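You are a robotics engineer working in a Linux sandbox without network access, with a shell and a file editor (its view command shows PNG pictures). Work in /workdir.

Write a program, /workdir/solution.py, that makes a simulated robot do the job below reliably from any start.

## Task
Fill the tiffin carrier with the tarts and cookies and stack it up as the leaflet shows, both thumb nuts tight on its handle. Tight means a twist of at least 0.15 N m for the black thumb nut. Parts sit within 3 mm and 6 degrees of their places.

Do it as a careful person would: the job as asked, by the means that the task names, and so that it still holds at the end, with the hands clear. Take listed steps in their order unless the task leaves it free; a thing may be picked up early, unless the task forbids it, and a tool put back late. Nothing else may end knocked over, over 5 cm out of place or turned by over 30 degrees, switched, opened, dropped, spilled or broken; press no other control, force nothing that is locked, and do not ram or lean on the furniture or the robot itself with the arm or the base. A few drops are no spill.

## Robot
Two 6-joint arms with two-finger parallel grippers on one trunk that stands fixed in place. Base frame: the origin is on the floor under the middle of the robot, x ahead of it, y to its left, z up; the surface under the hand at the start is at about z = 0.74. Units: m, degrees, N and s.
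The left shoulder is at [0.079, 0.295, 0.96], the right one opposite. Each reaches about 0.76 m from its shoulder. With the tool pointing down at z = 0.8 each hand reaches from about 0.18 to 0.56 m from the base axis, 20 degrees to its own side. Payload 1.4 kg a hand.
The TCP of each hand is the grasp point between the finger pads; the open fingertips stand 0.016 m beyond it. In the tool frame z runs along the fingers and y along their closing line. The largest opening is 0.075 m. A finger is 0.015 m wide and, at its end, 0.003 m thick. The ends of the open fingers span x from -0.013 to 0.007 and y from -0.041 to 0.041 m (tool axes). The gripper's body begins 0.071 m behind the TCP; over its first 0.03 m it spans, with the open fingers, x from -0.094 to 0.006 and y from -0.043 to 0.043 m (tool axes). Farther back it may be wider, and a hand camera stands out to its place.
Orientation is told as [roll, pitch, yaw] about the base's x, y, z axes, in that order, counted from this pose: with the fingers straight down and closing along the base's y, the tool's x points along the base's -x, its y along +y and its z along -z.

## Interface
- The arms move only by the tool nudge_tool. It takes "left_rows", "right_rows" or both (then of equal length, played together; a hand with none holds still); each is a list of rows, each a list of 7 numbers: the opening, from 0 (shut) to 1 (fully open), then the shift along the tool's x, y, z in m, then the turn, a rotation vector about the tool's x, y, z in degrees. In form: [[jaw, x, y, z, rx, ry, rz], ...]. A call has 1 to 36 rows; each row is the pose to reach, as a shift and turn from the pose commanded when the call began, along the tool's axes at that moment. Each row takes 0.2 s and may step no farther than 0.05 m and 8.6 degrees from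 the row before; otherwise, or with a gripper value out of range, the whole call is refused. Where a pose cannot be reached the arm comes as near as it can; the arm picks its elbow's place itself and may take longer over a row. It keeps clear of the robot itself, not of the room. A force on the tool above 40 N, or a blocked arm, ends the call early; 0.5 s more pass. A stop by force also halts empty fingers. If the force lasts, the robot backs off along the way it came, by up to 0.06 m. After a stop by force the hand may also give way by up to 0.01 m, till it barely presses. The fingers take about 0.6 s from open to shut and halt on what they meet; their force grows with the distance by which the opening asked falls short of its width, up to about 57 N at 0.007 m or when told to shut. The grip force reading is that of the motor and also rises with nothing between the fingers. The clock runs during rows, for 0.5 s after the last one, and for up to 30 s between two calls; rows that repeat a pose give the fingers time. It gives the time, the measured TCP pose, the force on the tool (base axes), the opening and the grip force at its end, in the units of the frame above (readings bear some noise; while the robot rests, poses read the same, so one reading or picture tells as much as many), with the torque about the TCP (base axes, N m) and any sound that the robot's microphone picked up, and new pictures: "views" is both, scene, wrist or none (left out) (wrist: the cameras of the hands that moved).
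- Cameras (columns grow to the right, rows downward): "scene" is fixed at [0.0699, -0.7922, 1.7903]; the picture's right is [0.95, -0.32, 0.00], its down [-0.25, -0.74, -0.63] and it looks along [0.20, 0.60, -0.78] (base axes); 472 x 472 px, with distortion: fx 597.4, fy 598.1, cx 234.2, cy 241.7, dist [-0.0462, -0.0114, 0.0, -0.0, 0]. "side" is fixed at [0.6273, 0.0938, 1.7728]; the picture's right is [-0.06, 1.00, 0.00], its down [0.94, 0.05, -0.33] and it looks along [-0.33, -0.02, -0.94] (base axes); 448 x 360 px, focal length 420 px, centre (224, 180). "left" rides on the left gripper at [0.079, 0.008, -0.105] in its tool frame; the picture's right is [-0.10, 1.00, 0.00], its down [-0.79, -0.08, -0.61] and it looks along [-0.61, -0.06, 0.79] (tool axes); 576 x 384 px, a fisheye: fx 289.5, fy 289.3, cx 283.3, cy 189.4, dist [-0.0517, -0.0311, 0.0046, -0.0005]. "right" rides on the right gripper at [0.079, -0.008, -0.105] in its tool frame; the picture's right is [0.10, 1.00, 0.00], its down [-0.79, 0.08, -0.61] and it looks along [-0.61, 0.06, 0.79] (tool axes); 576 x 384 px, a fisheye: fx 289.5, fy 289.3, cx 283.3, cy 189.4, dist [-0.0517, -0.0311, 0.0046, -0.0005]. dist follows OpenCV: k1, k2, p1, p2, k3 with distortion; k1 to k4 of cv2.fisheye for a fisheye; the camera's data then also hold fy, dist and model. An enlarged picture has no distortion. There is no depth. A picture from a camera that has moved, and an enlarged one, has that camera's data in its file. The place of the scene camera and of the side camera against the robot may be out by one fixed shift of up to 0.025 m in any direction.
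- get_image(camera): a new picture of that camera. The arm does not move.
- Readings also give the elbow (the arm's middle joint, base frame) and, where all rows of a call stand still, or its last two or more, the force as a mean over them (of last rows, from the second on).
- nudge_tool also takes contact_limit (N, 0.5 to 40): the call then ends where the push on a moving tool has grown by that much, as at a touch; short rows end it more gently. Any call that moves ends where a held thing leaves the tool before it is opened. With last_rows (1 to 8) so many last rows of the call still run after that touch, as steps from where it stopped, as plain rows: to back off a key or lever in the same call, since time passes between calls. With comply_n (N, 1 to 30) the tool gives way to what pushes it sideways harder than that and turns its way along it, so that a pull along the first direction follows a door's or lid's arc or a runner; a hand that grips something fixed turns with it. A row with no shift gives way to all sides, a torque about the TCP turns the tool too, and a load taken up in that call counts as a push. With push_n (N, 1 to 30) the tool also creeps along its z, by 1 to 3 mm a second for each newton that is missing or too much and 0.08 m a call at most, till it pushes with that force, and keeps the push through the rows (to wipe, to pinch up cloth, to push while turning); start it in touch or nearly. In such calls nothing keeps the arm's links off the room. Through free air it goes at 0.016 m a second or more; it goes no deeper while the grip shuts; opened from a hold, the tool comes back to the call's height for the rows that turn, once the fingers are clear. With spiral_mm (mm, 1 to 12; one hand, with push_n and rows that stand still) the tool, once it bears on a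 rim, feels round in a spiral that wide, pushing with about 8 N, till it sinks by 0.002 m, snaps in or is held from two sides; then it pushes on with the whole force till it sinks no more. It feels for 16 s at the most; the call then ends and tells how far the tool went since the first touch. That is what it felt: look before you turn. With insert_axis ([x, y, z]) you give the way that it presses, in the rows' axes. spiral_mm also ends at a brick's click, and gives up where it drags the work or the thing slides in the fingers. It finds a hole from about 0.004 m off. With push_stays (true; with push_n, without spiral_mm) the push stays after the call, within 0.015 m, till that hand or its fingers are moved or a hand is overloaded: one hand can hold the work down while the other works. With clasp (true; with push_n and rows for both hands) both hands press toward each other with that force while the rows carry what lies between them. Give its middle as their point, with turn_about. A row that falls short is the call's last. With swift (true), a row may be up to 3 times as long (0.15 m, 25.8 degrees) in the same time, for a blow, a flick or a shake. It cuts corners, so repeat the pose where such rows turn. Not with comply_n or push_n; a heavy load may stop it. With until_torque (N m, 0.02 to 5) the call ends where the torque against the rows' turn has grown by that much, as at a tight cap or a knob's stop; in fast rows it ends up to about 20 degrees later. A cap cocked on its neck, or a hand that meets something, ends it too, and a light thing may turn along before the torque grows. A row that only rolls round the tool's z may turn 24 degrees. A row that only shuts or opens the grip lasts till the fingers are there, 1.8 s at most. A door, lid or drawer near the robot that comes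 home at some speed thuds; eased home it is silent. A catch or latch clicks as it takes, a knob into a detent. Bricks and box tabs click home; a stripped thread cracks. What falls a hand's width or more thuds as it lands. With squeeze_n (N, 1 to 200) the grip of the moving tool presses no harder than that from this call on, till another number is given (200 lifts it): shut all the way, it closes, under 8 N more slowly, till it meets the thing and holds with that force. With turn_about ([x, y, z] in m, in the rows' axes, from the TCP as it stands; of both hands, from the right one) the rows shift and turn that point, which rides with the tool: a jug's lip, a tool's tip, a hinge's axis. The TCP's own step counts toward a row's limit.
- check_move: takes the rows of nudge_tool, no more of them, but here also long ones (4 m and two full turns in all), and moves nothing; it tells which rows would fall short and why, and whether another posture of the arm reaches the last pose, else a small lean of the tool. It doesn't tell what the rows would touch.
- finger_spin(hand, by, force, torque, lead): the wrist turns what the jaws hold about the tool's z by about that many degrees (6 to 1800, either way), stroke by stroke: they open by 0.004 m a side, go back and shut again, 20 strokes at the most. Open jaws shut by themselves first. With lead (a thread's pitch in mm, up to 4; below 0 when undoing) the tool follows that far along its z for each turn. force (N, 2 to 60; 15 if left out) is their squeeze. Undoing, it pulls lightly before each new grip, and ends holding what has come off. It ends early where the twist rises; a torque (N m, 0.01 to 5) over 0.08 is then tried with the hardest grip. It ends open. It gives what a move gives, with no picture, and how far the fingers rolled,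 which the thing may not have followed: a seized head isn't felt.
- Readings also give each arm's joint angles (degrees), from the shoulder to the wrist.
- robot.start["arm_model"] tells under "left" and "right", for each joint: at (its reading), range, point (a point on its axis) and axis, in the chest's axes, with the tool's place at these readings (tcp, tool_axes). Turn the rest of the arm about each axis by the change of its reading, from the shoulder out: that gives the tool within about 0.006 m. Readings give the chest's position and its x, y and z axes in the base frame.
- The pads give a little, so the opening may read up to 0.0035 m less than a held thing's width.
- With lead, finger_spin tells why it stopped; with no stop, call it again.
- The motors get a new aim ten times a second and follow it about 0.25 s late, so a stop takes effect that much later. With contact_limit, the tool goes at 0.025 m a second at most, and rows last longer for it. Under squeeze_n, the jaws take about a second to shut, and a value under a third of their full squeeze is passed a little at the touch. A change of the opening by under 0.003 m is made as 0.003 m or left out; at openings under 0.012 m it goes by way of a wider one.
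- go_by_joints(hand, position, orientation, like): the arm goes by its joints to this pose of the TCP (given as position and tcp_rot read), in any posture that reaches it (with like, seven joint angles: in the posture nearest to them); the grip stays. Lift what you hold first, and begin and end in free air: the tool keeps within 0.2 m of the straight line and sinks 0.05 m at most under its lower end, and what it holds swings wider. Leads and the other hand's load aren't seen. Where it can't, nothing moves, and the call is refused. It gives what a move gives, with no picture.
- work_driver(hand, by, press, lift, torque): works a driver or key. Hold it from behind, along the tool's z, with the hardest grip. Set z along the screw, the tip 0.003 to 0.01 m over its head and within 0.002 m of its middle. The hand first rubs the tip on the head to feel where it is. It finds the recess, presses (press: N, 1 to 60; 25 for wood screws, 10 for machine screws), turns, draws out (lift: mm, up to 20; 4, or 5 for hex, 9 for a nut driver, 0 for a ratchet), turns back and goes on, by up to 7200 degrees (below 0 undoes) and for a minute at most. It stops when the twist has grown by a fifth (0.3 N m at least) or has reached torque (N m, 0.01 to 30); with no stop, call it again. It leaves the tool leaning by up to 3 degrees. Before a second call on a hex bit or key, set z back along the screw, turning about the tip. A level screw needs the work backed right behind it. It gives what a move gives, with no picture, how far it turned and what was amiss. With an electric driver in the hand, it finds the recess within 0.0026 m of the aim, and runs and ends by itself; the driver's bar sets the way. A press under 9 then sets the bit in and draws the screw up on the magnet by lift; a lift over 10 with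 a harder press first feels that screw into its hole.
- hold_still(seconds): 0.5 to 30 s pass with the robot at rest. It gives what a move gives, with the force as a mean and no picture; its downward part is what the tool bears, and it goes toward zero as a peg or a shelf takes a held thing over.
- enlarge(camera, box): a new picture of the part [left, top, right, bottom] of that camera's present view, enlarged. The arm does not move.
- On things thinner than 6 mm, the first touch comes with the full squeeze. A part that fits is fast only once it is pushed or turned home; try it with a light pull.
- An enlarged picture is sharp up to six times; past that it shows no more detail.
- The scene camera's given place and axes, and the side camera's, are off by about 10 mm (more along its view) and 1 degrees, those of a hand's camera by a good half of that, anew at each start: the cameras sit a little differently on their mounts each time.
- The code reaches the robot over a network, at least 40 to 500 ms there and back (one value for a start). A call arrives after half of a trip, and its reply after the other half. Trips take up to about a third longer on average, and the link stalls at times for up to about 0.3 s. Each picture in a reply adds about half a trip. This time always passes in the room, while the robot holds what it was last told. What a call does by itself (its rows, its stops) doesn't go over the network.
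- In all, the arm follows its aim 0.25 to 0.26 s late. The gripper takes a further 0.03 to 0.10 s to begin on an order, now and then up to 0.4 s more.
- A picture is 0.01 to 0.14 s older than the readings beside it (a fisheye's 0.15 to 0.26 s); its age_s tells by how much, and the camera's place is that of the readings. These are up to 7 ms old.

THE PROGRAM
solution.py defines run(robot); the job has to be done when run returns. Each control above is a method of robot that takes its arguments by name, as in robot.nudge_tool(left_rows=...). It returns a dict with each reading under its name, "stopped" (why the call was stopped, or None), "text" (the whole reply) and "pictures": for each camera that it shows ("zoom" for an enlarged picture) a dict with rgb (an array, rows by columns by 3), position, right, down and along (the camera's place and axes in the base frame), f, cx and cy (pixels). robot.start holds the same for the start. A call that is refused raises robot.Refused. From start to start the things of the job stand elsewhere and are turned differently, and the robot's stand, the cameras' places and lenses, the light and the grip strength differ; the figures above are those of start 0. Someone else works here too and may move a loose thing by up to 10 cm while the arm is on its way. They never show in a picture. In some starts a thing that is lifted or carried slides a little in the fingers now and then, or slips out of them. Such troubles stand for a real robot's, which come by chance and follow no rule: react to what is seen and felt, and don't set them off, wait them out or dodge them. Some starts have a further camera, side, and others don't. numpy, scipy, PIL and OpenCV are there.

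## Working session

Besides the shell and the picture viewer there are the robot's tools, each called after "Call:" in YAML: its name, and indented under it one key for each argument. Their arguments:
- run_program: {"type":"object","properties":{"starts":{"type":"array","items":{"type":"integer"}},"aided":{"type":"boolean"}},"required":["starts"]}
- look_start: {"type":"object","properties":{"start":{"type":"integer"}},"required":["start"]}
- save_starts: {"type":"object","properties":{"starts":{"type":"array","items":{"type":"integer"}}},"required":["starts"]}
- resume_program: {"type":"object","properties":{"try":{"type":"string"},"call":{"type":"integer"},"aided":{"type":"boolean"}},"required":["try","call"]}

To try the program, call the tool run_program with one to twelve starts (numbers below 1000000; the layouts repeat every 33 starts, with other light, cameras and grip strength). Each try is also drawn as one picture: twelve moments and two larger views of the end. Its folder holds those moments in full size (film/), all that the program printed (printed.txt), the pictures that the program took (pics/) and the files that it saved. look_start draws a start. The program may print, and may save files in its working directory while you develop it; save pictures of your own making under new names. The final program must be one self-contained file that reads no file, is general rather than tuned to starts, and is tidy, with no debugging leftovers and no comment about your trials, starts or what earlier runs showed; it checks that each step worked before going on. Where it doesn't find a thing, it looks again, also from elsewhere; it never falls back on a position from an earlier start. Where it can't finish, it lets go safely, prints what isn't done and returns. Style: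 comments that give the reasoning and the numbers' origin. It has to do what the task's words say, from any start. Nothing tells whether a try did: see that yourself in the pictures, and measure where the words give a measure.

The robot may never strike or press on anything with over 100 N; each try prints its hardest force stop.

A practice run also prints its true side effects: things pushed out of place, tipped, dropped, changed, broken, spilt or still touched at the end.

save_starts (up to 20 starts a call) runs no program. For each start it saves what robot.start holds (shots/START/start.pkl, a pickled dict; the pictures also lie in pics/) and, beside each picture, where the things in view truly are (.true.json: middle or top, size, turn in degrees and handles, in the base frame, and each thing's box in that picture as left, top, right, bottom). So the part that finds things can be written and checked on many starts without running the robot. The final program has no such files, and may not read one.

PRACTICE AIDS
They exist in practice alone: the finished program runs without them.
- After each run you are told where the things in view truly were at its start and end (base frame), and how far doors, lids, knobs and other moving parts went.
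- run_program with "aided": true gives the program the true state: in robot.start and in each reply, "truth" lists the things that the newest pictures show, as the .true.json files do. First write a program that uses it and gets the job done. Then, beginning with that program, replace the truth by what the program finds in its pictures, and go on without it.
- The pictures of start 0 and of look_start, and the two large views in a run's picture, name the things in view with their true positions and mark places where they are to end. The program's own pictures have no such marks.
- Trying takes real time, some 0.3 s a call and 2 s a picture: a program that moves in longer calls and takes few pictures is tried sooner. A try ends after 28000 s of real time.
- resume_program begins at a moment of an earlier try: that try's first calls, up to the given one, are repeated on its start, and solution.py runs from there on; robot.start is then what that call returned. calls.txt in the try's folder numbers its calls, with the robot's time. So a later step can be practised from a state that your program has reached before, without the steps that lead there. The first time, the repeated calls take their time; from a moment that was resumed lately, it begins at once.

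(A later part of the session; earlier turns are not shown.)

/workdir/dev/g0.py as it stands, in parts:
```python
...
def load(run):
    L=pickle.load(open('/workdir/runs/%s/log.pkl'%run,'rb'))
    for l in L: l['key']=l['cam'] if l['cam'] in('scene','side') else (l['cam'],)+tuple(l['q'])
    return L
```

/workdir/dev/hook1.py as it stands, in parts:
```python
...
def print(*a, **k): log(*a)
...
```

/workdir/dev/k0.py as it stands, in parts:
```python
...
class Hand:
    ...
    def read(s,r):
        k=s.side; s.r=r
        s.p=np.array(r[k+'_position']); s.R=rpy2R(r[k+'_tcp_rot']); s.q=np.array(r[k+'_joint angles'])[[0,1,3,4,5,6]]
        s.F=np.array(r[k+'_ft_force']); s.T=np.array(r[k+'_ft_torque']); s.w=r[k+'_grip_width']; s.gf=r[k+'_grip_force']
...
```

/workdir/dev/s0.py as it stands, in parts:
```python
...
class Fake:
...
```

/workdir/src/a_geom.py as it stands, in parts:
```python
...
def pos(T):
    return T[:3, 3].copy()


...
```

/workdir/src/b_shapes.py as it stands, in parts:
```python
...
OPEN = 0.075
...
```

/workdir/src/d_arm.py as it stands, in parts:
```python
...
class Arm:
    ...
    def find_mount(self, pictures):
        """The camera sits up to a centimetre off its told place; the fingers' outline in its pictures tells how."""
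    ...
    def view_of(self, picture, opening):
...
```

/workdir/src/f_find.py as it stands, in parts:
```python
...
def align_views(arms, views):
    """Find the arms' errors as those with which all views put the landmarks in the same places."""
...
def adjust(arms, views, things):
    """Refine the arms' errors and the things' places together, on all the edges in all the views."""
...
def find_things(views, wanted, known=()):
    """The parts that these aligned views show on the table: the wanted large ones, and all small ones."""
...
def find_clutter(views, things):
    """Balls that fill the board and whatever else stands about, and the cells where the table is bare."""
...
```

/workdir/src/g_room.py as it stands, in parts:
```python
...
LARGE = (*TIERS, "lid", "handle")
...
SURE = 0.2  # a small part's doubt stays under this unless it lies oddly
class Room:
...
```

```bash
cd /workdir && cat src/k_nuts.py src/l_run.py dev/hook0.py dev/hook1.py dev/x15.py dev/s0.py dev/ed.py dev/v.py
```

```text
# ---------------------------------------------------------------------------------------------
# The nuts. Each hand turns the nut on its own side, in strokes about the rod with the fingers
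# tilted, so that the hand passes over the handle and stays in its own half.
# ---------------------------------------------------------------------------------------------
NUT_OPENING = 32 * MM
NUT_SEAT = shift(ROD_X, 0, LEVELS["nut"])
STROKE_STEP = 7.5
# The twist read at a tight nut, beyond that at a free one: the task's 0.15 N m with room for the joints' friction.
TIGHT = 0.26


def stroke_table():
    """For each tilt, the tool's poses round a nut, clockwise, and which of them clear the handle and the other hand."""
    shape = stack_on(stack_on(SHAPES["base"], "lid", shift(z=LEVELS["lid"])), "handle", shift(z=LEVELS["handle"]))
    balls, hand, table = shape.balls[norm(shape.balls[:, :2] - [ROD_X, 0]) > 13 * MM], Gripper.at(NUT_OPENING), {}
    for tilt in (35, 42, 50, 60):
        poses = np.array([Grasp((0, 0, 12), yaw, tilt, 6.5, 0, 0).T for yaw in np.arange(360, 0, -STROKE_STEP)])
        table[tilt] = poses, np.array([hand.clearance(T, balls) > 3 * MM and apply(T, hand.corners)[:, 0].min() > 6 * MM
                                       for T in NUT_SEAT @ poses])
    return table


STROKES = stroke_table()


def own_end(arm, T):
    """The carrier's pose T, turned by half if need be, so that this arm's rod is on its x axis."""
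    return T if (T[1, 0] > 0) == (arm.side == "left") else T @ turn(z=180)


def best_stroke(arm, T):
    """The tool's poses, in the nut's frame, along the best stroke on a carrier at T; and its length in degrees."""
    best = 0, []
    for tilt, (poses, clear) in STROKES.items():
        world = own_end(arm, T) @ NUT_SEAT @ poses
        run = []
        for pose, ok in zip(poses, clear & (np.minimum(arm.margin(world), arm.margin(raised(world, 0.025))) > 5)):
            run = run + [pose] if ok else []
            # Past 100 degrees a stroke gains little, and a steep hand sees and feels better than a flat one.
            worth = min(STROKE_STEP * (len(run) - 1), 100) * (1 - tilt / 100)
            if worth > best[0]:
                best = worth, run
    return best[1]


class Fastener(Stacker):
    def __init__(self, robot):
        super().__init__(robot)
        self.nuts = {}  # for each arm, the height of its nut on the rod
        self.seated = self.tight = False

    def stroke_length(self, T):
        return STROKE_STEP * (min(len(best_stroke(arm, T)) for arm in self.arms) - 1)

    def seat_base(self):
        """A hand can't turn a nut that lies far off behind the handle, so such a base is first set nearer and crosswise."""
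        base = self.carrier
        present = self.stroke_length(base.T)
        if present >= 60 and base.T[0, 3] < 0.55:
            self.seated = True
            return
        takes, best = self.takes(base, base.T), Move()
        for cost, place in self.free_places(base, {90 + d: (d / 15) ** 2 for d in span(30, 5)}, 12):
            if self.stroke_length(place) >= min(present + 15, 60):
                best = min(best, self.best_move(base, takes, place @ SYMMETRIES["base"], HOVER, cost), key=lambda m: m.cost)
        if best.arm:
            self.pick(base, best)
            self.put_down(best.arm, best.end)
            if not self.look_at_part(best.arm, base):
                raise Lost("the base is not where it was set down")
        self.seated = True

    def nut_of(self, arm):
        return Thing("nut", "nut", own_end(arm, self.carrier.T) @ shift(ROD_X, 0, self.nuts[arm]))

    def things(self, but=None):
        return super().things(but) + [self.nut_of(arm) for arm in self.nuts]

    def start_nut(self):
        """Slip a nut over a free rod, down to where the thread begins."""
        seats = {arm: inv(self.carrier.T) @ own_end(arm, self.carrier.T) @ NUT_SEAT for arm in self.arms if arm not in self.nuts}
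        arm, place = self.fetch("nut", list(seats.values()), 0.025)
        owner, thing = min(seats, key=lambda a: norm(pos(seats[a]) - pos(place))), arm.load
        self.thread(arm, place)
        # It slides on by 8 mm.
        arm.play_poses(arm.T, [raised(arm.T, -d) for d in np.arange(1, 5) * MM])
        self.let_go(arm)
        self.loose.remove(thing)
        self.nuts[owner] = ROD_TOP - 8 * MM
        if not self.look_at_nut(arm, owner) or self.nuts[owner] > ROD_TOP - 3 * MM:
            del self.nuts[owner]
            raise Lost("the nut did not stay on its rod")

    def look_at_nut(self, arm, owner):
        """Measure how high the owner's nut is on its rod, and tell whether it is there at all."""
        view = self.look_at_carrier(arm, self.nut_of(owner))
        nut = self.nut_of(owner)
        seen = refit(nut, view, [0.4, 0.4, 3, 0.3, 0.3, 0.3], grid([0], [0], span(8 * MM, 0.5 * MM), [0], [0], [0]), [self.carrier])
        self.nuts[owner] = (inv(self.carrier.T) @ nut.T)[2, 3]
        return seen

    def stroke_poses(self, arm, most):
        """The middle part, most degrees long at the most, of the best stroke on this arm's nut."""
        run = best_stroke(arm, self.carrier.T)
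        if len(run) < 3:
            raise Failed("the %s hand cannot turn its nut" % arm.side)
        count = min(len(run), 1 + round(most / STROKE_STEP))
        return [self.nut_of(arm).T @ T for T in run[(len(run) - count) // 2:][:count]]

    def straddle(self, arm, most):
        """Set the open fingers about the arm's nut at the beginning of a stroke, and give the stroke."""
        first = self.stroke_poses(arm, most)[0]
        d = gap(arm.T, first)
        if norm(d[:3]) > 8 * MM or norm(d[3:]) > 12:
            self.route(arm, raised(first, 25 * MM), NUT_OPENING)
            self.look_at_nut(arm, arm)
            arm.follow([self.stroke_poses(arm, most)[0]], pace=0.008, rest=0, shake=True)
        if not self.look_at_nut(arm, arm):
            raise Failed("the nut is not to be seen on its rod")
        poses = self.stroke_poses(arm, most)
        arm.follow([poses[0]], pace=0.008, rest=0, shake=True)
        arm.settle(poses[0], within=0.8 * MM, tries=2)
        return poses

    @staticmethod
    def twist(arm):
        return arm.reply[arm.side + "_ft_torque"][2]

    def run_down(self, arm):
        """Spin the nut down to 1 mm over its seat. Were it seated alone, it would tip the lid up at the other rod."""
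        self.park(self.other(arm))
        free, heights = [], []
        for _ in range(40):
            poses = self.straddle(arm, 100)
            left = self.nuts[arm] - LEVELS["nut"] - MM
            heights.append(left)
            if left < 0.15 * MM:
                break
            if len(heights) > 5 and heights[-6] - left < 0.5 * MM:
                raise Failed("the nut does not go down its thread")
            # The thread's pitch is 1 mm. A squeeze of 12 N slips at 0.1 N m, before the carrier would turn along.
            for _ in range(min(4, math.ceil(left / MM * 360 / (STROKE_STEP * (len(poses) - 1))))):
                arm.opening = 0
                arm.play_poses(poses[0], poses + poses[-1:] * 2, squeeze_n=12)
                free.append(self.twist(arm))
                arm.opening = NUT_OPENING
                arm.play_poses(poses[-1], poses[::-1])
                if free[-1] > np.median(free) + 0.07:
                    return
        arm.free_twist = np.median(free) if free else 0.05

    def tighten(self):
        """Turn the nuts in turn, with the other hand holding the carrier by its nut, till both are tight."""
        strokes, tight = {arm: self.straddle(arm, 55) for arm in self.arms}, 0
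        for arm in self.arms:
            arm.grip(0, squeeze_n=45)
        for arm in self.arms * 14:
            poses, twists = strokes[arm], []
            for k in range(1, len(poses)):
                arm.play_poses(poses[k - 1], [poses[k]] * 3)
                twists.append(self.twist(arm) - 0.05)
                if twists[-1] > TIGHT:
                    break
            tight = tight + 1 if twists[-1] > TIGHT else 0
            arm.opening = NUT_OPENING
            arm.play_poses(poses[k], poses[k::-1])
            if tight == 3:
                break
            strokes[arm] = self.straddle(arm, 55)
            arm.grip(0)
        for arm in self.arms:
            arm.grip(NUT_OPENING)
        for arm in self.arms:
            arm.follow([raised(arm.T, 25 * MM)], pace=0.01)
        if tight < 3:
            raise Failed("the nuts did not come tight")

    def fasten(self):
        for arm in self.arms:
            self.run_down(arm)
        self.tighten()
        self.tight = True


# ---------------------------------------------------------------------------------------------
# The whole job, and getting over setbacks.
# ---------------------------------------------------------------------------------------------
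SETBACKS = 7  # a step is given up after so many


class Job(Fastener):
    def open_steps(self):
        """The leaflet's steps that are still to do, each in words and as a piece of work toward it."""
        steps = [(self.carrier, "finding the parts", self.first_survey), (self.seated, "setting the base ready", self.seat_base)]
        for k, name in enumerate(LARGE):
            steps.append((name in self.stacked, "the %s" % (name + " tier" if name in TIERS else name), partial(self.stack, name)))
            if name in TIERS:
                steps.append((self.filled > k, "the four %s pastries" % PASTRIES[k], partial(self.fill, PASTRIES[k])))
        steps += [(len(self.nuts) == 2, "putting on the nuts", self.start_nut), (self.tight, "tightening the nuts", self.fasten)]
        return [(words, work) for done, words, work in steps if not done]

    def still_held(self, arm):
        """Whether the part is between the fingers yet, if not as it was taken."""
        arm.play([np.eye(4)] * 3)
        seen = self.refit_load(arm, arm.look(arm.load.corners(15 * MM)), reach=12 * MM)
        if arm.opening == 0:
            return arm.width > max(arm.grasp.width - 4 * MM, 1.2 * MM)
        return seen or arm.reply[arm.side + "_grip_force"] > 1.5

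    def empty_hands(self):
        for arm in self.arms:
            if arm.load and not self.still_held(arm):
                fallen, arm.load = arm.load, None
                fallen.T = flat([*pos(fallen.T)[:2], TABLE], heading(fallen.T[:3, 0]))
            if arm.opening == 0 and not arm.load:
                arm.grip(min(arm.width + 9 * MM, OPEN))
        for arm in self.arms:
            if arm.load:
                move = self.move_aside(arm.load, [Move(0.0, arm, arm.grasp)])
                if not move.arm:
                    raise Failed("there is no place to set the %s down" % arm.load.name)
                self.put_down(arm, move.end)

    def recover(self, sway):
        """Set down what is held and find out how things stand, on the table and on the carrier."""
        self.empty_hands()
        if not self.carrier:
            return
        self.survey(sway)
        for name in LARGE[len(self.stacked):][:1]:
            # The part that is due and isn't on the table may have slid down the rods.
            if self.filled >= min(len(self.stacked), 3) and all(t.name != name for t in self.loose):
                self.check_stacked(self.go_to_see(raised(self.carrier.T, LEVELS[name] + 0.01)), name)
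        if self.stacked and self.stacked[-1] in TIERS:
            self.review()
        if "handle" in self.stacked:
            for owner in self.arms:
                self.nuts.setdefault(owner, ROD_TOP - 8 * MM)
                if not self.look_at_nut(self.go_to_see(self.nut_of(owner).T), owner):
                    del self.nuts[owner]

    def go_to_see(self, T):
        for arm, pose in self.viewpoints(pos(T)):
            self.go(arm, pose, OPEN)
            return arm
        raise Failed("no hand can get a view of the carrier")

    def do(self, troubles):
        """Work through the steps; troubles are the errors that count as a setback."""
        setbacks, sound = {}, True
        while self.open_steps():
            words, work = self.open_steps()[0]
            try:
                if sound:
                    work()
                else:
                    self.recover(sway=setbacks.get(words, 1) % 3 - 1)
                sound = True
            except troubles as trouble:
                print("Setback with %s: %s." % (words, trouble))
                setbacks[words], sound = setbacks.get(words, 0) + 1, False
                if setbacks[words] > SETBACKS:
                    return

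    def withdraw(self, troubles):
        for action in [self.empty_hands] * 3 + [partial(self.park, arm) for arm in self.arms]:
            try:
                action()
            except troubles as trouble:
                print("Setback in withdrawing: %s." % trouble)


def run(robot):
    job, troubles = Job(robot), (Failed, robot.Refused)
    job.do(troubles)
    job.withdraw(troubles)
    undone = [words for words, _ in job.open_steps()]
    print("Not done: %s." % ", ".join(undone) if undone else "The carrier is filled and stacked, and both nuts are tight.")
# ---- development only ----
import pickle, time
np.set_printoptions(suppress=True, linewidth=200, precision=2)
CALLS = open('calls.log', 'w') if 'STARTS' not in globals() and 'Fake' not in globals() and 'src' not in globals() else None
class Spy:
    def __init__(s, robot, start=None, n=0):
        s.robot = robot; s.start = start or robot.start; s.Refused = robot.Refused; s.n = n
    def __getattr__(s, name):
        if name.startswith('__') or name == 'robot': raise AttributeError(name)
        def f(**kw):
            r = getattr(s.robot, name)(**kw); s.n += 1; s.last = r
            if name == 'nudge_tool':
                for q in ('left', 'right'):
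                    if q + '_rows' in kw: CALLS.write('%d %s rows %d pos %s rot %s F %s w %.1f gf %.1f %s\n' % (s.n, q, len(kw[q + '_rows']), r[q + '_position'], r[q + '_tcp_rot'], r[q + '_ft_force'], r[q + '_grip_width'] * 1000, r[q + '_grip_force'], {k: v for k, v in kw.items() if 'rows' not in k} or '')); CALLS.flush()
            odd = [l for l in r['text'].split('\n') if l and not l.startswith(('t:', 'left_', 'right_', 'chest ', 'left joints allow', 'right joints allow', 'stops so far'))]
            if odd and name not in ('enlarge', 'get_image'): print('  [%d %s] %s' % (s.n, name, ' | '.join(odd)[:400]))
            return r
        return f
SHOTS = []
def overlay(view, things, name, others=True):
    im = view.rgb.copy()
    im[view.blocked > 0] = im[view.blocked > 0] * 0.7 + np.array([0, 0, 60])
    for k, t in enumerate(things):
        X = apply(t.T, t.outline(view, [o for o in things if o is not t and others], spacing=4)[0])
        for a in view.project(X): cv2.circle(im, tuple(np.round(a * 16).astype(int)), 13, [(0, 255, 0), (255, 0, 255), (0, 255, 255)][k % 3], -1, cv2.LINE_AA, 4)
    cv2.putText(im, name, (4, 14), 0, 0.5, (255, 0, 0), 1, cv2.LINE_AA)
    cv2.imwrite('o_%s.jpg' % name, im[..., ::-1], [1, 92])
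    return im
def d6(A, B):
    d = gap(A, B); return np.r_[d[:3] * 1000, d[3:]]
def p6(T): return np.r_[pos(T) * 1000, Rotation.from_matrix(T[:3, :3]).as_euler('xyz', degrees=True)]
def state(a, tag=''):
    r = a.reply; print(tag, 'n', a.robot.n, 'T', p6(a.T @ TOOL_DOWN), 'F', r[a.side + '_ft_force'], 'Tq', r[a.side + '_ft_torque'], 'w', a.width, r[a.side + '_grip_force'])
# ---- development only: logging and checkpoints ----
import os, glob, builtins
VERBOSE = False
RESUME = None
LOG = open('log.txt', 'w')
def log(*a): builtins.print(*a, file=LOG); LOG.flush()
_print = builtins.print
def print(*a, **k): log(*a)
def f1(x): return ' '.join('%.1f' % v for v in np.ravel(x))
CUR = {}
def make(robot):
    if RESUME:
        J, n, start = pickle.load(open(RESUME, 'rb')); spy = Spy(robot, start, n)
        for a in J.arms: a.robot = spy; a.take(robot.start)
    else:
        J = Job(Spy(robot))
    CUR['J'] = J; return J
def checkpoint(J):
    spy = J.arms[0].robot; keep = [(a.robot, a.reply) for a in J.arms]
    for a in J.arms: a.robot = None; a.reply = None
    try: open('ck_%04d.pkl' % spy.n, 'wb').write(dumps((J, spy.n, spy.start)))
    finally:
        for a, (r, q) in zip(J.arms, keep): a.robot = r; a.reply = q
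import io, sys, types
_mod = types.ModuleType('sol'); sys.modules['sol'] = _mod
for _k, _c in list(globals().items()):
    if isinstance(_c, type) and _c.__module__ == Thing.__module__ and _k != 'Thing': _c.__module__ = 'sol'; setattr(_mod, _k, _c)
Thing.__module__ = 'sol'; _mod.Thing = Thing
dumps = pickle.dumps
def N(): return CUR['J'].arms[0].robot.n
_fit = fit
def fit(thing, views, spread, others=(), steps=None, blur=0.7 * MM):
    T, s = _fit(thing, views, spread, others, steps, blur); CUR['fit'] = T, s; return T, s
_refit = refit
def refit(thing, view, spread, steps, others=()):
    T0 = thing.T; ok = _refit(thing, view, spread, steps, others); T, s = CUR['fit']
    log('   %d fit %s %.2f d %s%s' % (N(), thing.name, s, f1(d6(T0, T)), '' if ok else '  FAILED'))
    tr = CUR['J'].arms[0].robot.last.get('truth'); C = CUR['J'].carrier
    if tr and thing.kind == 'pastry':
        tr = tr['things'] if isinstance(tr, dict) else tr
        base = [t for t in tr if 'base' in t['name']]; m = apply(T, [0, 0, .0107])
        if base: CUR['base'] = np.array(base[0]['centre']) - [0, 0, .063]
        if 'base' in CUR and norm(m[:2] - pos(C.T)[:2]) < .07:
            e = min(((m - pos(C.T)) - (np.array(t['centre']) - CUR['base']) for t in tr), key=norm); w = unit(m - view.eye)
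            log('        vs truth %s along %.1f' % (f1(e * 1000), e @ w * 1000))
    view.drawn = getattr(view, 'drawn', []) + [thing.at(T)]
    overlay(view, view.drawn[-3:], '%04d' % N())
    return ok
_examine = examine
def examine(thing, view, others=()):
    t0 = time.time(); r = _examine(thing, view, others); overlay(view, [r[0]], '%04d' % N())
    d = dict(view.__dict__, arm=types.SimpleNamespace(table_tint=view.arm.table_tint), edge_maps={}, log=None, drawn=[])
    open('e_%04d_%d.pkl' % (N(), len(glob.glob('e_%04d*' % N()))), 'wb').write(dumps((thing, d, others, r)))
    log('   %d examine %s doubt %.2f -> %s lean %.0f score %.2f lead %.2f d %s (%.1fs)' % (N(), thing.name, thing.doubt, r[0].name, lean(r[0].T), r[1], r[2], f1((r[0].middle - thing.middle) * 1000), time.time() - t0)); return r
def wrap_method(cls, name, before=None, after=None):
    f = getattr(cls, name)
    def g(s, *a, **k):
        if before: before(s, *a, **k)
        t0 = time.time(); r = f(s, *a, **k); CUR['dt'] = time.time() - t0
        if after: after(s, r, *a, **k)
        return r
    setattr(cls, name, g)
_follow = Arm.follow
def follow(a, path, *p, **k):
    r = _follow(a, path, *p, **k); d = d6(path[-1] @ shift(*TIP), a.T @ shift(*TIP))
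    CALLS.write('      follow %s off %s\n' % ('shake' if k.get('shake') else '', f1(d))); return r
Arm.follow = follow
def yt(T): return 'yaw %.0f tilt %.0f' % (heading(np.cross(T[:3, 1], UP)), math.degrees(math.atan2(T[:3, 2] @ unit(np.cross(T[:3, 1], UP)), -T[2, 2])))
wrap_method(Handler, 'pick', lambda s, t, m: log(' %d pick %s at %s lean %.0f %s cost %.1f %s -> %s' % (N(), t.name, f1(pos(t.T) * 1000), lean(t.T), m.arm.side, m.cost, yt(m.start @ m.grasp.T), m.end is not None and '%s lean %.0f %s' % (f1(pos(m.end) * 1000), lean(m.end), yt(m.end @ m.grasp.T)))))
wrap_method(Arm, 'grip', None, lambda a, r, o, *p, **k: log('   %d grip %.1f -> %.1f F %.1f' % (N(), o * 1000, a.width * 1000, a.reply[a.side + '_grip_force'])))
wrap_method(Handler, 'refit_load', None, lambda s, r, a, v, **k: log('      in hand', f1(d6(inv(a.grasp.T), a.held))))
wrap_method(Stacker, 'misses', None, lambda s, r, t, p: log('      misses', f1(r * 1000)))
wrap_method(Fastener, 'look_at_nut', None, lambda s, r, a, o: log('      nut %s %.2f carrier %s' % (o.side, s.nuts[o] * 1000, f1(p6(s.carrier.T)))))
wrap_method(Job, 'stroke_poses', None, lambda s, r, a, m: CUR.__setitem__('stroke', '%s %s .. %s' % (a.side, yt(r[0]), yt(r[-1]))))
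wrap_method(Job, 'straddle', None, lambda s, r, a, m: log('    stroke', CUR['stroke']))
_tw = Job.twist
def twist(arm): r = _tw(arm); log('      twist %s %.3f w %.1f %s F %s' % (arm.side, r, arm.width * 1000, yt(arm.T), f1(arm.reply[arm.side + '_ft_force']))); return r
Job.twist = staticmethod(twist)
wrap_method(Room, 'take_stock', None, lambda s, r, f: log(' stock', f1(p6(s.carrier.T)[[0, 1, 5]]), '; '.join('%s %s %.2f' % (t.name, f1(pos(t.T) * 1000), t.doubt) for t in s.loose)))
for _n in ('put_in', 'stack', 'review', 'start_nut', 'run_down', 'seat_base', 'first_survey', 'recover', 'tighten'):
    wrap_method(Job, _n, (lambda n: lambda s, *a, **k: (checkpoint(s) if n != 'first_survey' else 0, log('=====', n, [x for x in a if isinstance(x, str)], N())))(_n))
wrap_method(Job, 'review', None, lambda s, r, *a: log('   filling', ' | '.join(f1(pos(T) * 1000) for T in s.filling), ' off:', ' | '.join(f1(pos(inv(s.carrier.T) @ t.T) * 1000) for t in s.loose if s.in_carrier(t))))
def print(*a, **k):
    log(*a)
    if str(a[0]).startswith(('Setback', 'Not done', 'The carrier')): _print(N(), *a)
def run(robot):
    job, troubles = make(robot), (Failed, robot.Refused)
    if globals().get('BEFORE'): BEFORE(job)
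    job.do(troubles)
    job.withdraw(troubles)
    undone = [words for words, _ in job.open_steps()]
    print("Not done: %s." % ", ".join(undone) if undone else "The carrier is filled and stacked, and both nuts are tight.")
import pickle, sys, numpy as np, cv2, json, time
exec(open('/workdir/dev/src_all.py').read()) if False else None
import glob
src = ''.join(open(f).read() for f in sorted(glob.glob('/workdir/src/*.py')))
exec(compile(src, 'src', 'exec'))
exec(compile(open('/workdir/dev/hook0.py').read(), 'hook0', 'exec'))
STARTS = [0,2,3,4,5,7,11,12,14,17,22,26]
def truth(i):
    T={}
    for c in ['scene','side','left','right']:
        try:
            for t in json.load(open('/workdir/shots/%d/pics/000_%s.true.json'%(i%33,c)))['things']: T[(t['name'],tuple(t['centre']))]=t
        except FileNotFoundError: pass
    return list(T.values())
def sheet(ims,nc,fn='/tmp/a.png',sc=1):
    if sc!=1: ims=[cv2.resize(i,None,fx=sc,fy=sc,interpolation=cv2.INTER_AREA if sc<1 else cv2.INTER_CUBIC) for i in ims]
    h=max(i.shape[0] for i in ims); w=max(i.shape[1] for i in ims); nr=-(-len(ims)//nc)
    W=np.zeros((nr*h,nc*w,3),np.uint8)
    for k,i in enumerate(ims): W[k//nc*h:k//nc*h+i.shape[0],k%nc*w:k%nc*w+i.shape[1]]=i if i.ndim==3 else i[...,None]
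    cv2.imwrite(fn,W[...,::-1])
class Fake:
    def __init__(s, start): s.start = start
def survey_of(i, run='024'):
    return pickle.load(open('/workdir/runs/%s_start%d/survey.pkl' % (run, i), 'rb'))
def loaded(i, run='024'):
    st, S = survey_of(i, run)
    arms=[Arm(Fake(st), s) for s in ('left','right')]
    for a in arms: a.find_mount([p for q,_,p in S if q==a.side])
    return arms, [arms[s=='right'].view_of(p,OPEN) for s,_,p in S]
def mosaic(views, h=0.0):
    P=ground(h); st=np.array([np.where(sees_well(v,P)[...,None], v.sample(v.rgb, v.project(P)).astype(np.float32), np.nan) for v in views])
    import warnings
    with warnings.catch_warnings():
        warnings.simplefilter('ignore'); return np.ascontiguousarray(np.nan_to_num(np.nanmedian(st,0)).astype(np.uint8))
def aligned(i, run='024'):
    arms,views=loaded(i, run)
    set_errors(arms,views,np.concatenate([e/ERROR_SPREAD for e,m in pickle.load(open('/tmp/cal%d.pkl'%i,'rb'))]))
    for a in arms: find_table_tint(a,views)
    return arms,views
def close_of(i, run='025'):
    D=pickle.load(open('/workdir/runs/%s_start%d/close.pkl'%(run,i),'rb')); arms={s:Arm(Fake(D['start']),s) for s in('left','right')}
    for a,(e,m,t) in zip(arms.values(),D['cal']): a.set_errors(e); a.mount=m; a.table_tint=t
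    return D,arms
NAMES = {'baked pineapple tart': 'pineapple', 'chocolate tart': 'chocolate', 'cashew cookie': 'cashew'}
def mock(i, cls=None):
    R = (cls or Room)(Fake(pickle.load(open('/workdir/shots/%d/start.pkl' % (i % 33), 'rb'))))
    for t in truth(i):
        if 'base' in t['name']: R.carrier = Thing('base', 'base', flat([*t['centre'][:2], TABLE], t['yaw']))
        elif 'tier' in t['name']: R.loose.append(Thing(t['name'].split()[0], 'tier', flat([*t['centre'][:2], TABLE], t['yaw'])))
        elif t['name'] in NAMES: R.loose.append(Thing(NAMES[t['name']], 'pastry', flat([*t['centre'][:2], t['centre'][2] - .0107]))); R.loose[-1].tilt = t['tilt']
    return R
def stacked_shape(n):
    parts = [('tier', .008), ('tier', .038), ('tier', .068), ('lid', .0975), ('handle', .1055)][:n]
    return Shape(*SHAPES['base'].solids, *[Placed(x, shift(z=z)) for k, z in parts for x in SHAPES[k].solids])
import types
_mod = types.ModuleType('sol'); sys.modules['sol'] = _mod
for _k, _c in list(globals().items()):
    if isinstance(_c, type): setattr(_mod, _k, _c)
def ck(run, n): return pickle.load(open('/workdir/runs/%s/ck_%04d.pkl' % (run, n), 'rb'))[0]
def yt(T): return 'yaw %.0f tilt %.0f' % (heading(np.cross(T[:3, 1], UP)), math.degrees(math.atan2(T[:3, 2] @ unit(np.cross(T[:3, 1], UP)), -T[2, 2])))
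def sub(fn, a, b, n=1):
    fn='/workdir/'+fn; s=open(fn).read(); assert s.count(a)>=1, (fn,a); assert n==0 or s.count(a)==1, ('many',fn,a); open(fn,'w').write(s.replace(a,b))
def between(fn, a, b, new):
    fn='/workdir/'+fn; s=open(fn).read(); i=s.index(a); j=s.index(b,i) if b else len(s); open(fn,'w').write(s[:i]+new+s[j:])
import sys, cv2, numpy as np
run=sys.argv[1]; ids=sys.argv[2].split(','); nc=int(sys.argv[3]) if len(sys.argv)>3 else 3; sc=float(sys.argv[4]) if len(sys.argv)>4 else 1
ims=[cv2.imread('/workdir/runs/%s/o_%04d.jpg'%(run,int(i))) for i in ids]
ims=[cv2.resize(i,None,fx=sc,fy=sc,interpolation=cv2.INTER_AREA) for i in ims]
h=max(i.shape[0] for i in ims); w=max(i.shape[1] for i in ims); nr=-(-len(ims)//nc)
W=np.zeros((nr*h,nc*w,3),np.uint8)
for k,i in enumerate(ims): W[k//nc*h:k//nc*h+i.shape[0],k%nc*w:k%nc*w+i.shape[1]]=i
cv2.imwrite('/tmp/a.png',W); print(W.shape)
```

```bash
cd /workdir && ls -la runs/037_start18 runs/037_start18/pics | head -80; cat runs/037_start18/log.txt; tail -5 runs/037_start18/calls.txt; cat dev/x20.py | head -80
```

```text
runs/037_start18:
total 1440
drwxr-xr-x  4 agent agent    4096 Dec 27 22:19 .
drwxr-xr-x 78 agent agent    4096 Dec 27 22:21 ..
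-rw-r--r--  1 agent agent    2395 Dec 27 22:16 calls.log
-rw-r--r--  1 agent agent     604 Jan  1  1970 calls.txt
drwxr-xr-x  2 agent agent    4096 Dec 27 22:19 film
-rw-r--r--  1 agent agent 1321500 Jan  1  1970 film.png
-rw-r--r--  1 agent agent      24 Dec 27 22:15 log.txt
drwxr-xr-x  2 agent agent    4096 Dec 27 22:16 pics
-rw-r--r--  1 agent agent       0 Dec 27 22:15 printed.txt
-rw-r--r--  1 agent agent  120898 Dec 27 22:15 solution.py

runs/037_start18/pics:
total 6136
drwxr-xr-x 2 agent agent   4096 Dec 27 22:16 .
drwxr-xr-x 4 agent agent   4096 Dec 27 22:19 ..
-rw-r--r-- 1 agent agent    277 Jan  1  1970 000_left.json
-rw-r--r-- 1 agent agent 349394 Jan  1  1970 000_left.png
-rw-r--r-- 1 agent agent    277 Jan  1  1970 000_right.json
-rw-r--r-- 1 agent agent 346122 Jan  1  1970 000_right.png
-rw-r--r-- 1 agent agent    271 Jan  1  1970 000_scene.json
-rw-r--r-- 1 agent agent 326334 Jan  1  1970 000_scene.png
-rw-r--r-- 1 agent agent    199 Jan  1  1970 000_side.json
-rw-r--r-- 1 agent agent 272201 Jan  1  1970 000_side.png
-rw-r--r-- 1 agent agent    277 Jan  1  1970 004_left.json
-rw-r--r-- 1 agent agent 348450 Jan  1  1970 004_left.png
-rw-r--r-- 1 agent agent    277 Jan  1  1970 006_left.json
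-rw-r--r-- 1 agent agent 348871 Jan  1  1970 006_left.png
-rw-r--r-- 1 agent agent    276 Jan  1  1970 009_left.json
-rw-r--r-- 1 agent agent 348500 Jan  1  1970 009_left.png
-rw-r--r-- 1 agent agent    273 Jan  1  1970 012_left.json
-rw-r--r-- 1 agent agent 346987 Jan  1  1970 012_left.png
-rw-r--r-- 1 agent agent    278 Jan  1  1970 015_left.json
-rw-r--r-- 1 agent agent 342801 Jan  1  1970 015_left.png
-rw-r--r-- 1 agent agent    276 Jan  1  1970 017_left.json
-rw-r--r-- 1 agent agent 344495 Jan  1  1970 017_left.png
-rw-r--r-- 1 agent agent    273 Jan  1  1970 020_left.json
-rw-r--r-- 1 agent agent 346443 Jan  1  1970 020_left.png
-rw-r--r-- 1 agent agent    278 Jan  1  1970 024_right.json
-rw-r--r-- 1 agent agent 346028 Jan  1  1970 024_right.png
-rw-r--r-- 1 agent agent    275 Jan  1  1970 027_right.json
-rw-r--r-- 1 agent agent 353935 Jan  1  1970 027_right.png
-rw-r--r-- 1 agent agent    278 Jan  1  1970 029_right.json
-rw-r--r-- 1 agent agent 348930 Jan  1  1970 029_right.png
-rw-r--r-- 1 agent agent    276 Jan  1  1970 032_right.json
-rw-r--r-- 1 agent agent 346886 Jan  1  1970 032_right.png
-rw-r--r-- 1 agent agent    276 Jan  1  1970 035_right.json
-rw-r--r-- 1 agent agent 346356 Jan  1  1970 035_right.png
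-rw-r--r-- 1 agent agent    278 Jan  1  1970 037_right.json
-rw-r--r-- 1 agent agent 350606 Jan  1  1970 037_right.png
-rw-r--r-- 1 agent agent    278 Jan  1  1970 040_right.json
-rw-r--r-- 1 agent agent 344230 Jan  1  1970 040_right.png
===== first_survey [] 0
26 66.7 s get_image
27 71.6 s nudge_tool
28 71.7 s get_image
29 76.3 s nudge_tool
30 76.4 s get_image
def run(robot):
    global RESUME
    if robot.start['t'] < 1:
        J = make(robot); J.first_survey(); checkpoint(J); return
    RESUME = '/workdir/runs/032_start1/ck_0030.pkl'
    J = make(robot); L, R = J.arms; rb = L.robot
    def st(arm): return '%.1f/%.1f%s' % (arm.width * 1000, arm.reply[arm.side + '_grip_force'], '!' if arm.reply['stopped'] else '')
    # the stand
    J.go(L, tool([.25, .11, .9], 0, 0), NUT_OPENING)
    for yaw, tilt in ((0, 0), (0, -10), (0, -20), (0, -30), (-30, -20), (30, -20), (-60, -20), (-90, 0), (-150, 20), (-180, 20), (-180, 35), (-135, 35)):
        a, b = .13, .23; why = ''
        for _ in range(6):
            m = (a + b) / 2; T = flat([m, .11, TABLE]) @ Grasp((0, 0, 12), yaw, tilt, 6, 0, 0).T; S = inv(L.read) @ T
            t = robot.check_move(left_rows=[[.5, *np.round(pos(S), 5).tolist(), *np.round(Rotation.from_matrix(S[:3, :3]).as_rotvec(degrees=True), 3).tolist()]])['text']; rb.n += 1
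            if 'fall short' in t: a = m; why = t
            else: b = m
        T = flat([b, .11, TABLE]) @ Grasp((0, 0, 12), yaw, tilt, 6, 0, 0).T
        log('BODY', yaw, tilt, '%.4f' % b, 'my clearance %.4f' % Gripper.at(.0375).clearance(T, BODY), 'margin %.1f' % L.margin(T), why[40:130])
    # position grips
    for xy, target, sq, ramp in (((.555, -.18), 26.3, 200, 0), ((.538, -.037), 26.3, 3, 0), ((.23, -.247), 26.3, 200, 1), ((.548, .03), 25.8, 200, 1)):
        t = min(J.loose, key=lambda t: norm(pos(t.T)[:2] - xy)); t.examined = True
        m = [m for m in J.takes(t, t.T) if m.arm.side == 'right'][0]; arm, g = m.arm, m.grasp; t.T = m.start
        J.go(arm, raised(t.T @ g.T, CLOSE), g.opening)
        for k in range(5):
            if not J.look_at_part(arm, t): log('lost'); break
            P = t.T @ g.T; arm.follow([P], pace=.01, shake=True, rest=0); out = []
            if ramp: arm.grip(.032, rows=2, squeeze_n=sq)
            arm.grip(target * MM, rows=3, squeeze_n=sq); out.append(st(arm))
            arm.follow([raised(P, .03)], pace=.01); out.append('up ' + st(arm))
            u = t.at(raised(t.T, .03)); out.append('seen %s' % refit(u, arm.look(u.corners(.01)), [3, 3, 3, 3, 3, 3], None))
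            arm.follow([raised(P, -.003)], pace=.005, shake=True); out.append('press ' + st(arm))
            arm.follow([raised(P, .001)], pace=.005); arm.grip(g.opening); out.append(st(arm))
            arm.follow([raised(P, CLOSE)], pace=.01, rest=0)
            log('RES', target, sq, ramp, t.name, ' '.join(out))
        arm.follow([raised(arm.T, .04)])
    # the camera's height: come down beside a pastry with a flat hand
    t = min(J.loose, key=lambda t: norm(pos(t.T)[:2] - [.625, -.089])); t.examined = True
    for tilt in (56, 62):
        P = flat([.63, -.125, TABLE], 17) @ Grasp((0, 0, 13.4), 0, tilt, 5.5, 0, 0).T
        log('clear', Gripper.at(.041).clearance(P, J.balls()), Gripper.at(.041).lowest(P) - TABLE, R.margin(P))
        J.go(R, raised(P, .05), .041)
        for h in range(36, -6, -3):
            R.follow([raised(P, h * MM)], pace=.004, rest=2, shake=True)
            u = t.at(t.T.copy()); ok = J.look_at_part(R, u)
            log('CAM', tilt, h, 'off', f1(d6(raised(P, h * MM), R.T)), 'F', R.reply['right_ft_force'], 'table seems', ok, '%.1f' % ((u.T[2, 3] - TABLE) * 1000), 'lowest corner %.1f' % ((apply(R.T, Gripper.at(.041).corners)[:, 2].min() - u.T[2, 3]) * 1000))
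            if R.reply['right_ft_force'][2] > 8: break
        R.follow([raised(R.T, .05)])
```

```bash
cd /workdir && ls dev; ls runs | tr '\n' ' '; df -h /workdir | tail -1; free -g
```

```text
b8.pkl
c0.py
e1.py
e2.py
ed.py
f.pkl
f0.py
g0.py
hook0.py
hook0_old.py
hook1.py
k0.py
plot.py
s0.py
sh.py
t1.py
t2.py
v.py
v0.py
x1.py
x10.py
x11.py
x12.py
x13.py
x14.py
x15.py
x16.py
x17.py
x18.py
x19.py
x2.py
x20.py
x3.py
x4.py
x5.py
x6.py
x6a.py
x7.py
x8.py
x9.py
001_start0 004_start5 005_start0 006_start0 007_start0 008_start0 008_start1 009_start0 010_start0 011_start0 012_start0 013_start0 014_start0 015_start0 016_start0 017_start0 018_start0 019_start0 020_start0 021_start0 022_start0 023_start0 024_start0 024_start11 024_start12 024_start14 024_start17 024_start2 024_start22 024_start26 024_start3 024_start4 024_start5 024_start7 025_start0 025_start11 025_start17 025_start19 025_start2 025_start22 025_start5 025_start7 026_start0 027_start0 028_start0 029_start0 030_start0 031_start0 032_start1 033_start1 034_start1 035_start0 035_start1 035_start17 035_start5 036_start1 037_start10 037_start13 037_start15 037_start16 037_start18 037_start19 037_start20 037_start21 037_start23 037_start6 037_start8 037_start9 038_start24 038_start25 038_start27 038_start28 038_start29 038_start30 038_start31 038_start32 /dev/vda        252G  5.7G   76G   7% /
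               total        used        free      shared  buff/cache   available
Mem:               3           0           3           0           0           3
Swap:              0           0           0
```

```bash
cd /workdir && ls shots | tr '\n' ' '; cat runs/037_start18/pics/004_left.json; cat > dev/r0.py <<'EOF'
exec(open('/workdir/dev/s0.py').read())
def pics_of(run):
    out=[]
    for f in sorted(glob.glob('/workdir/runs/%s/pics/*.json'%run)):
        b=f.split('/')[-1]
        if b.startswith('000') or not b.endswith(('left.json','right.json')): continue
        p=json.load(open(f)); p['rgb']=cv2.imread(f[:-4]+'png')[...,::-1].copy(); out.append((b[4:-5],p))
    return out
def start_of(i): return pickle.load(open('/workdir/shots/%d/start.pkl'%i,'rb'))
EOF
cat > /tmp/t.py <<'EOF'
exec(open('/workdir/dev/r0.py').read())
import resource, faulthandler; faulthandler.dump_traceback_later(240, exit=True)
st=start_of(18); P=pics_of('037_start18'); print(len(P), P[0][1].keys(), st['pictures']['left'].keys())
R=Room(Fake(st)); t0=time.time()
def mark(s): print(s, '%.1f'%(time.time()-t0), resource.getrusage(0).ru_maxrss//1000, flush=True)
for a in R.arms: a.find_mount([p for s,p in P if s==a.side])
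mark('mount')
views=[R.arms[s=='right'].view_of(p,OPEN) for s,p in P]; mark('views')
align_views(R.arms,views); mark('align')
found=find_things(views,('base',*LARGE)); mark('found')
for t in found: print(t.name, pos(t.T)*1000, '%.2f'%t.doubt)
sure=[t for t in found if t.doubt<SURE]
adjust(R.arms,views,sure); mark('adjust')
find_clutter(views,sure); mark('clutter')
EOF
OMP_NUM_THREADS=1 python /tmp/t.py
```

```text
0 1 10 11 12 13 14 15 16 17 18 19 2 20 21 22 23 24 25 26 27 28 29 3 30 31 32 4 5 6 7 8 9 {"position": [0.1601, 0.2871, 1.0646], "right": [0.0991, 0.9951, 0.0006], "down": [0.7858, -0.0786, 0.6135], "along": [0.6105, -0.0603, -0.7896], "f": 289.5, "cx": 283.3, "cy": 189.4, "fy": 289.3, "dist": [-0.0517, -0.0311, 0.0046, -0.0005], "model": "fisheye", "age_s": 0.228}14 dict_keys(['position', 'right', 'down', 'along', 'f', 'cx', 'cy', 'fy', 'dist', 'model', 'age_s', 'rgb']) dict_keys(['position', 'right', 'down', 'along', 'f', 'cx', 'cy', 'fy', 'dist', 'model', 'age_s', 'rgb'])
mount 0.9 215
views 0.9 215
align 9.2 332
found 20.9 462
yellow [344. 152. 740.] 0.00
pink [510. 310. 740.] 0.00
green [338. 306. 740.] 0.00
lid [526. 150. 740.] 0.00
base [460.  -8. 740.] 0.00
handle [360.  -4. 740.] 0.00
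nut [558.  50. 740.] 0.01
nut [284. -10. 740.] 0.02
chocolate [ 372. -350.  743.] 0.04
chocolate [ 280. -106.  743.] 0.01
pineapple [588. -16. 743.] 0.03
pineapple [ 310. -356.  743.] 0.09
pineapple [ 620. -192.  743.] 0.04
cashew [ 552. -132.  743.] 0.01
chocolate [ 512. -272.  743.] 0.07
cashew [ 254. -192.  743.] 0.04
cashew [ 244. -364.  743.] 0.07
chocolate [ 376. -200.  743.] 0.16
cashew [ 456. -220.  743.] 0.12
pineapple [ 408. -128.  743.] 0.16
cashew [598. 456. 743.] 0.82
chocolate [ 722. -558.  743.] 0.31
cashew [522. 624. 743.] 0.27
adjust 21.9 462
clutter 23.2 462
```

```bash
cd /workdir; for d in runs/035* runs/037* runs/038* runs/025* ; do echo $d $(stat -c '%y' $d/solution.py | cut -c12-19) $(stat -c '%y' $d/printed.txt | cut -c12-19) $(stat -c '%y' $d/calls.log | cut -c12-19) $(stat -c '%y' $d/film | cut -c12-19); done
```

```text
runs/035_start0 20:58:19 21:30:55 21:30:55 21:31:58
runs/035_start1 20:58:19 21:29:00 21:29:00 21:30:10
runs/035_start17 20:58:21 21:10:29 21:10:29 21:10:52
runs/035_start5 20:58:20 21:57:03 21:57:03 21:58:14
runs/037_start10 22:16:06 22:16:06 22:20:53 22:20:58
runs/037_start13 22:16:07 22:16:07 22:20:52 22:20:57
runs/037_start15 22:16:24 22:16:25 22:21:00 22:21:04
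runs/037_start16 22:16:23 22:16:24 22:20:59 22:21:04
runs/037_start18 22:15:52 22:15:52 22:16:29 22:19:43
runs/037_start19 22:15:51 22:15:51 22:20:14 22:20:20
runs/037_start20 22:15:51 22:15:51 22:20:34 22:20:39
runs/037_start21 22:16:05 22:16:06 22:20:54 22:20:59
runs/037_start23 22:15:51 22:15:52 22:20:26 22:20:31
runs/037_start6 22:16:21 22:16:21 22:20:57 22:21:01
runs/037_start8 22:16:07 22:16:07 22:20:51 22:20:56
runs/037_start9 22:16:25 22:16:25 22:21:00 22:21:04
runs/038_start24 22:21:19 22:21:20 22:23:32 22:23:37
runs/038_start25 22:21:36 22:21:36 22:23:43 22:23:48
runs/038_start27 22:21:35 22:21:36 22:23:42 22:23:48
runs/038_start28 22:21:34 22:21:34 22:23:42 22:23:47
runs/038_start29 22:21:20 22:21:20 22:23:27 22:23:32
runs/038_start30 22:21:35 22:21:36 22:23:42 22:23:47
runs/038_start31 22:21:19 22:21:19 22:23:30 22:23:35
runs/038_start32 22:21:20 22:21:20 22:23:31 22:23:35
runs/025_start0 19:13:49 19:17:23 19:17:34
runs/025_start11 19:13:37 19:17:08 19:17:18
runs/025_start17 19:13:36 19:16:45 19:16:52
runs/025_start19 19:13:36 19:17:01 19:17:10
runs/025_start2 19:13:36 19:17:04 19:17:13
runs/025_start22 19:13:50 19:17:24 19:17:32
runs/025_start5 19:13:50 19:17:20 19:17:28
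runs/025_start7 19:13:50 19:17:14 19:17:23stat: cannot statx 'runs/025_start0/calls.log': No such file or directory
stat: cannot statx 'runs/025_start11/calls.log': No such file or directory
stat: cannot statx 'runs/025_start17/calls.log': No such file or directory
stat: cannot statx 'runs/025_start19/calls.log': No such file or directory
stat: cannot statx 'runs/025_start2/calls.log': No such file or directory
stat: cannot statx 'runs/025_start22/calls.log': No such file or directory
stat: cannot statx 'runs/025_start5/calls.log': No such file or directory
stat: cannot statx 'runs/025_start7/calls.log': No such file or directory
```

```bash
cd /workdir; grep -E "RES|BODY|CAM" runs/036_start1/log.txt | cut -c1-200; grep -m3 "left the tool" runs/036_start1/log.txt
```

```text
BODY 0 0 0.1706 my clearance -0.0004 margin 36.0 : the arm would meet the robot's body; short by 0.004 m and 0.0 degrees; no clear posture 
BODY 0 -10 0.1628 my clearance -0.0087 margin 41.2 : the arm would meet the robot's body; short by 0.006 m and 0.0 degrees; no clear posture 
BODY 0 -20 0.1550 my clearance -0.0116 margin 46.8 : the arm would meet the robot's body; short by 0.009 m and 1.0 degrees; no clear posture 
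BODY 0 -30 0.1472 my clearance -0.0130 margin 46.7 : the arm would meet the robot's body; short by 0.019 m and 3.0 degrees; no clear posture 
BODY -30 -20 0.1722 my clearance -0.0093 margin 43.2 : the arm would meet the robot's body; short by 0.004 m and 1.0 degrees; no clear posture 
BODY 30 -20 0.1722 my clearance -0.0074 margin 36.8 : the arm would meet the robot's body; short by 0.005 m and 1.0 degrees; no clear posture 
BODY -60 -20 0.1909 my clearance -0.0051 margin 38.8 : the arm would meet the robot's body; short by 0.005 m and 2.0 degrees; no clear posture 
BODY -90 0 0.2050 my clearance -0.0070 margin 43.9 : the arm would meet the robot's body; short by 0.008 m and 5.0 degrees; no clear posture 
BODY -150 20 0.2300 my clearance -0.0101 margin 13.4 : the arm would meet the robot's body; short by 0.018 m and 19.0 degrees; no clear posture
BODY -180 20 0.2300 my clearance -0.0050 margin -16.5 : joint 6 at its end (1 is at the shoulder); short by 0.079 m and 102.0 degrees; no clear 
BODY -180 35 0.2300 my clearance 0.0200 margin -26.6 : joint 6 at its end (1 is at the shoulder); short by 0.079 m and 101.0 degrees; no clear 
BODY -135 35 0.2175 my clearance 0.0011 margin 19.2 : the arm would meet the robot's body; short by 0.004 m and 4.0 degrees; no clear posture 
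RES 26.3 200 0 chocolate 26.3/1.8! up 26.3/1.7 seen False press 26.3/2.5 41.4/0.0
RES 26.3 200 0 chocolate 26.6/1.8 up 26.6/1.4 seen False press 26.6/1.8 41.8/0.0
RES 26.3 200 0 chocolate 25.9/2.2! up 25.9/2.3 seen False press 25.9/2.6 41.8/0.0
RES 26.3 200 0 chocolate 26.3/1.8! up 26.3/2.2 seen False press 26.3/1.8 41.0/0.0
RES 26.3 200 0 chocolate 26.6/1.0 up 26.6/1.9 seen False press 26.6/1.5 41.4/0.1
RES 26.3 3 0 pineapple 25.2/2.6! up 25.2/2.7 seen False press 25.2/3.6 41.0/0.2
RES 26.3 3 0 pineapple 24.8/6.9! up 26.6/0.1 seen False press 26.6/0.1 41.8/0.1
RES 26.3 3 0 pineapple 25.9/0.2 up 25.9/0.3 seen False press 25.6/0.5 41.8/0.0
RES 26.3 3 0 pineapple 26.6/0.1 up 26.6/0.1 seen False press 26.6/0.0 41.8/0.1
RES 26.3 3 0 pineapple 27.0/0.2 up 27.0/0.1 seen False press 27.0/0.1 41.0/0.1
RES 26.3 200 1 cashew 26.3/1.5! up 26.3/1.8 seen True press 26.3/2.9 41.4/0.1
RES 26.3 200 1 cashew 26.6/2.0 up 26.6/2.0 seen True press 26.6/1.5 41.8/0.1
RES 26.3 200 1 cashew 25.6/3.1! up 25.6/2.6 seen True press 25.6/2.8 41.8/0.1
RES 26.3 200 1 cashew 25.9/2.1! up 25.9/2.2 seen True press 25.9/2.4 41.8/0.1
RES 26.3 200 1 cashew 25.9/1.8! up 25.9/2.6 seen True press 25.9/2.0 41.8/0.1
RES 25.8 200 1 pineapple 26.3/1.8 up 26.3/2.5 seen False press 26.3/1.8 41.0/0.0
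RES 25.8 200 1 pineapple 25.6/3.0! up 25.6/3.1 seen False press 25.6/3.5 41.4/0.0
RES 25.8 200 1 pineapple 25.9/2.7! up 25.9/1.9 seen False press 25.9/2.8 41.8/0.1
RES 25.8 200 1 pineapple 26.3/2.4 up 26.3/1.7 seen False press 26.3/2.5 41.0/0.0
RES 25.8 200 1 pineapple 25.2/3.1! up 25.2/3.4 seen False press 25.2/2.8 41.0/0.1
CAM 56 36 off 1.0 0.0 2.7 0.1 -0.2 -0.0 F [-1.0, -0.1, 0.1] table seems True 1.9 lowest corner 34.3
CAM 56 33 off 0.5 -0.0 0.7 0.1 -0.4 0.0 F [0.5, 0.6, 0.3] table seems True 2.0 lowest corner 28.5
CAM 56 30 off -0.1 -0.8 -0.8 -0.0 0.2 -0.1 F [-1.2, -0.7, 0.1] table seems True 1.8 lowest corner 26.0
CAM 56 27 off -0.3 0.7 -0.4 0.1 0.0 -0.0 F [0.9, 0.3, -0.3] table seems True 2.2 lowest corner 22.4
CAM 56 24 off 0.1 -0.7 0.3 0.1 -0.1 -0.1 F [-0.5, -1.0, 0.5] table seems True 2.0 lowest corner 20.0
CAM 56 21 off 0.8 0.6 0.5 -0.0 0.0 0.3 F [-0.1, 0.3, 0.2] table seems True 2.1 lowest corner 17.4
CAM 56 18 off -0.2 -0.7 0.8 -0.1 -0.2 -0.3 F [1.0, -0.3, 0.3] table seems True 2.3 lowest corner 13.9
CAM 56 15 off 1.3 0.6 2.9 0.1 -0.4 0.1 F [0.8, 0.1, 0.7] table seems True 2.2 lowest corner 12.5
CAM 56 12 off 2.6 -0.1 2.9 0.1 -0.7 -0.1 F [0.3, -0.5, 0.7] table seems True 1.6 lowest corner 9.4
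CAM 56 9 off -3.1 0.2 -5.0 -0.3 1.1 -0.0 F [0.4, 0.8, 0.1] table seems True 2.6 lowest corner 2.4
CAM 56 6 off -0.5 -0.1 -0.1 -0.1 0.0 0.2 F [-1.2, -0.3, 0.5] table seems True 2.5 lowest corner 1.3
CAM 56 3 off 0.2 -0.2 2.8 -0.1 -0.1 0.0 F [-1.1, -1.2, 1.8] table seems True 2.3 lowest corner 1.2
CAM 56 0 off 1.2 0.2 5.4 0.0 0.0 0.1 F [-0.9, 0.0, 4.0] table seems True 2.0 lowest corner 1.3
CAM 56 -3 off 1.7 -0.2 7.5 -0.1 0.1 -0.1 F [-2.1, -1.5, 9.3] table seems True 1.1 lowest corner 1.6
CAM 62 36 off -0.3 0.2 0.8 -0.0 -0.1 -0.1 F [0.2, 0.0, -1.1] table seems True 2.4 lowest corner 14.7
CAM 62 33 off 0.1 -0.4 1.7 0.2 -0.0 -0.0 F [0.1, 0.6, 0.2] table seems True 2.4 lowest corner 12.6
CAM 62 30 off -0.4 0.9 -0.5 -0.1 -0.0 0.2 F [-0.3, 0.8, -0.3] table seems True 2.3 lowest corner 7.9
CAM 62 27 off 0.5 -0.1 1.2 0.0 -0.2 -0.2 F [-0.2, -0.5, 0.1] table seems True 2.3 lowest corner 5.9
CAM 62 24 off 0.5 -0.5 -0.2 -0.0 0.0 0.1 F [-2.1, -0.9, 0.7] table seems True 2.5 lowest corner 1.9
CAM 62 21 off 0.5 -0.2 3.0 -0.1 -0.2 -0.2 F [0.7, 0.1, 0.7] table seems True 2.6 lowest corner 1.4
CAM 62 18 off 1.4 0.0 5.6 0.1 -0.2 0.1 F [-2.4, -0.3, 4.6] table seems True 1.8 lowest corner 2.0
CAM 62 15 off 3.0 1.2 9.3 0.2 -0.6 0.2 F [-3.2, -0.7, 7.1] table seems True 1.3 lowest corner 1.8
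CAM 62 12 off 8.6 2.7 16.7 0.7 -2.6 -0.0 F [-4.8, -1.6, 11.5] table seems True 0.1 lowest corner 1.9
  [109 nudge_tool] stopped in row 3 (right hand): the held thing left the tool; the commanded pose is now the measured one
  [127 nudge_tool] stopped in row 2 (right hand): the held thing left the tool; the commanded pose is now the measured one
  [136 nudge_tool] stopped in row 3 (right hand): the held thing left the tool; the commanded pose is now the measured one
```

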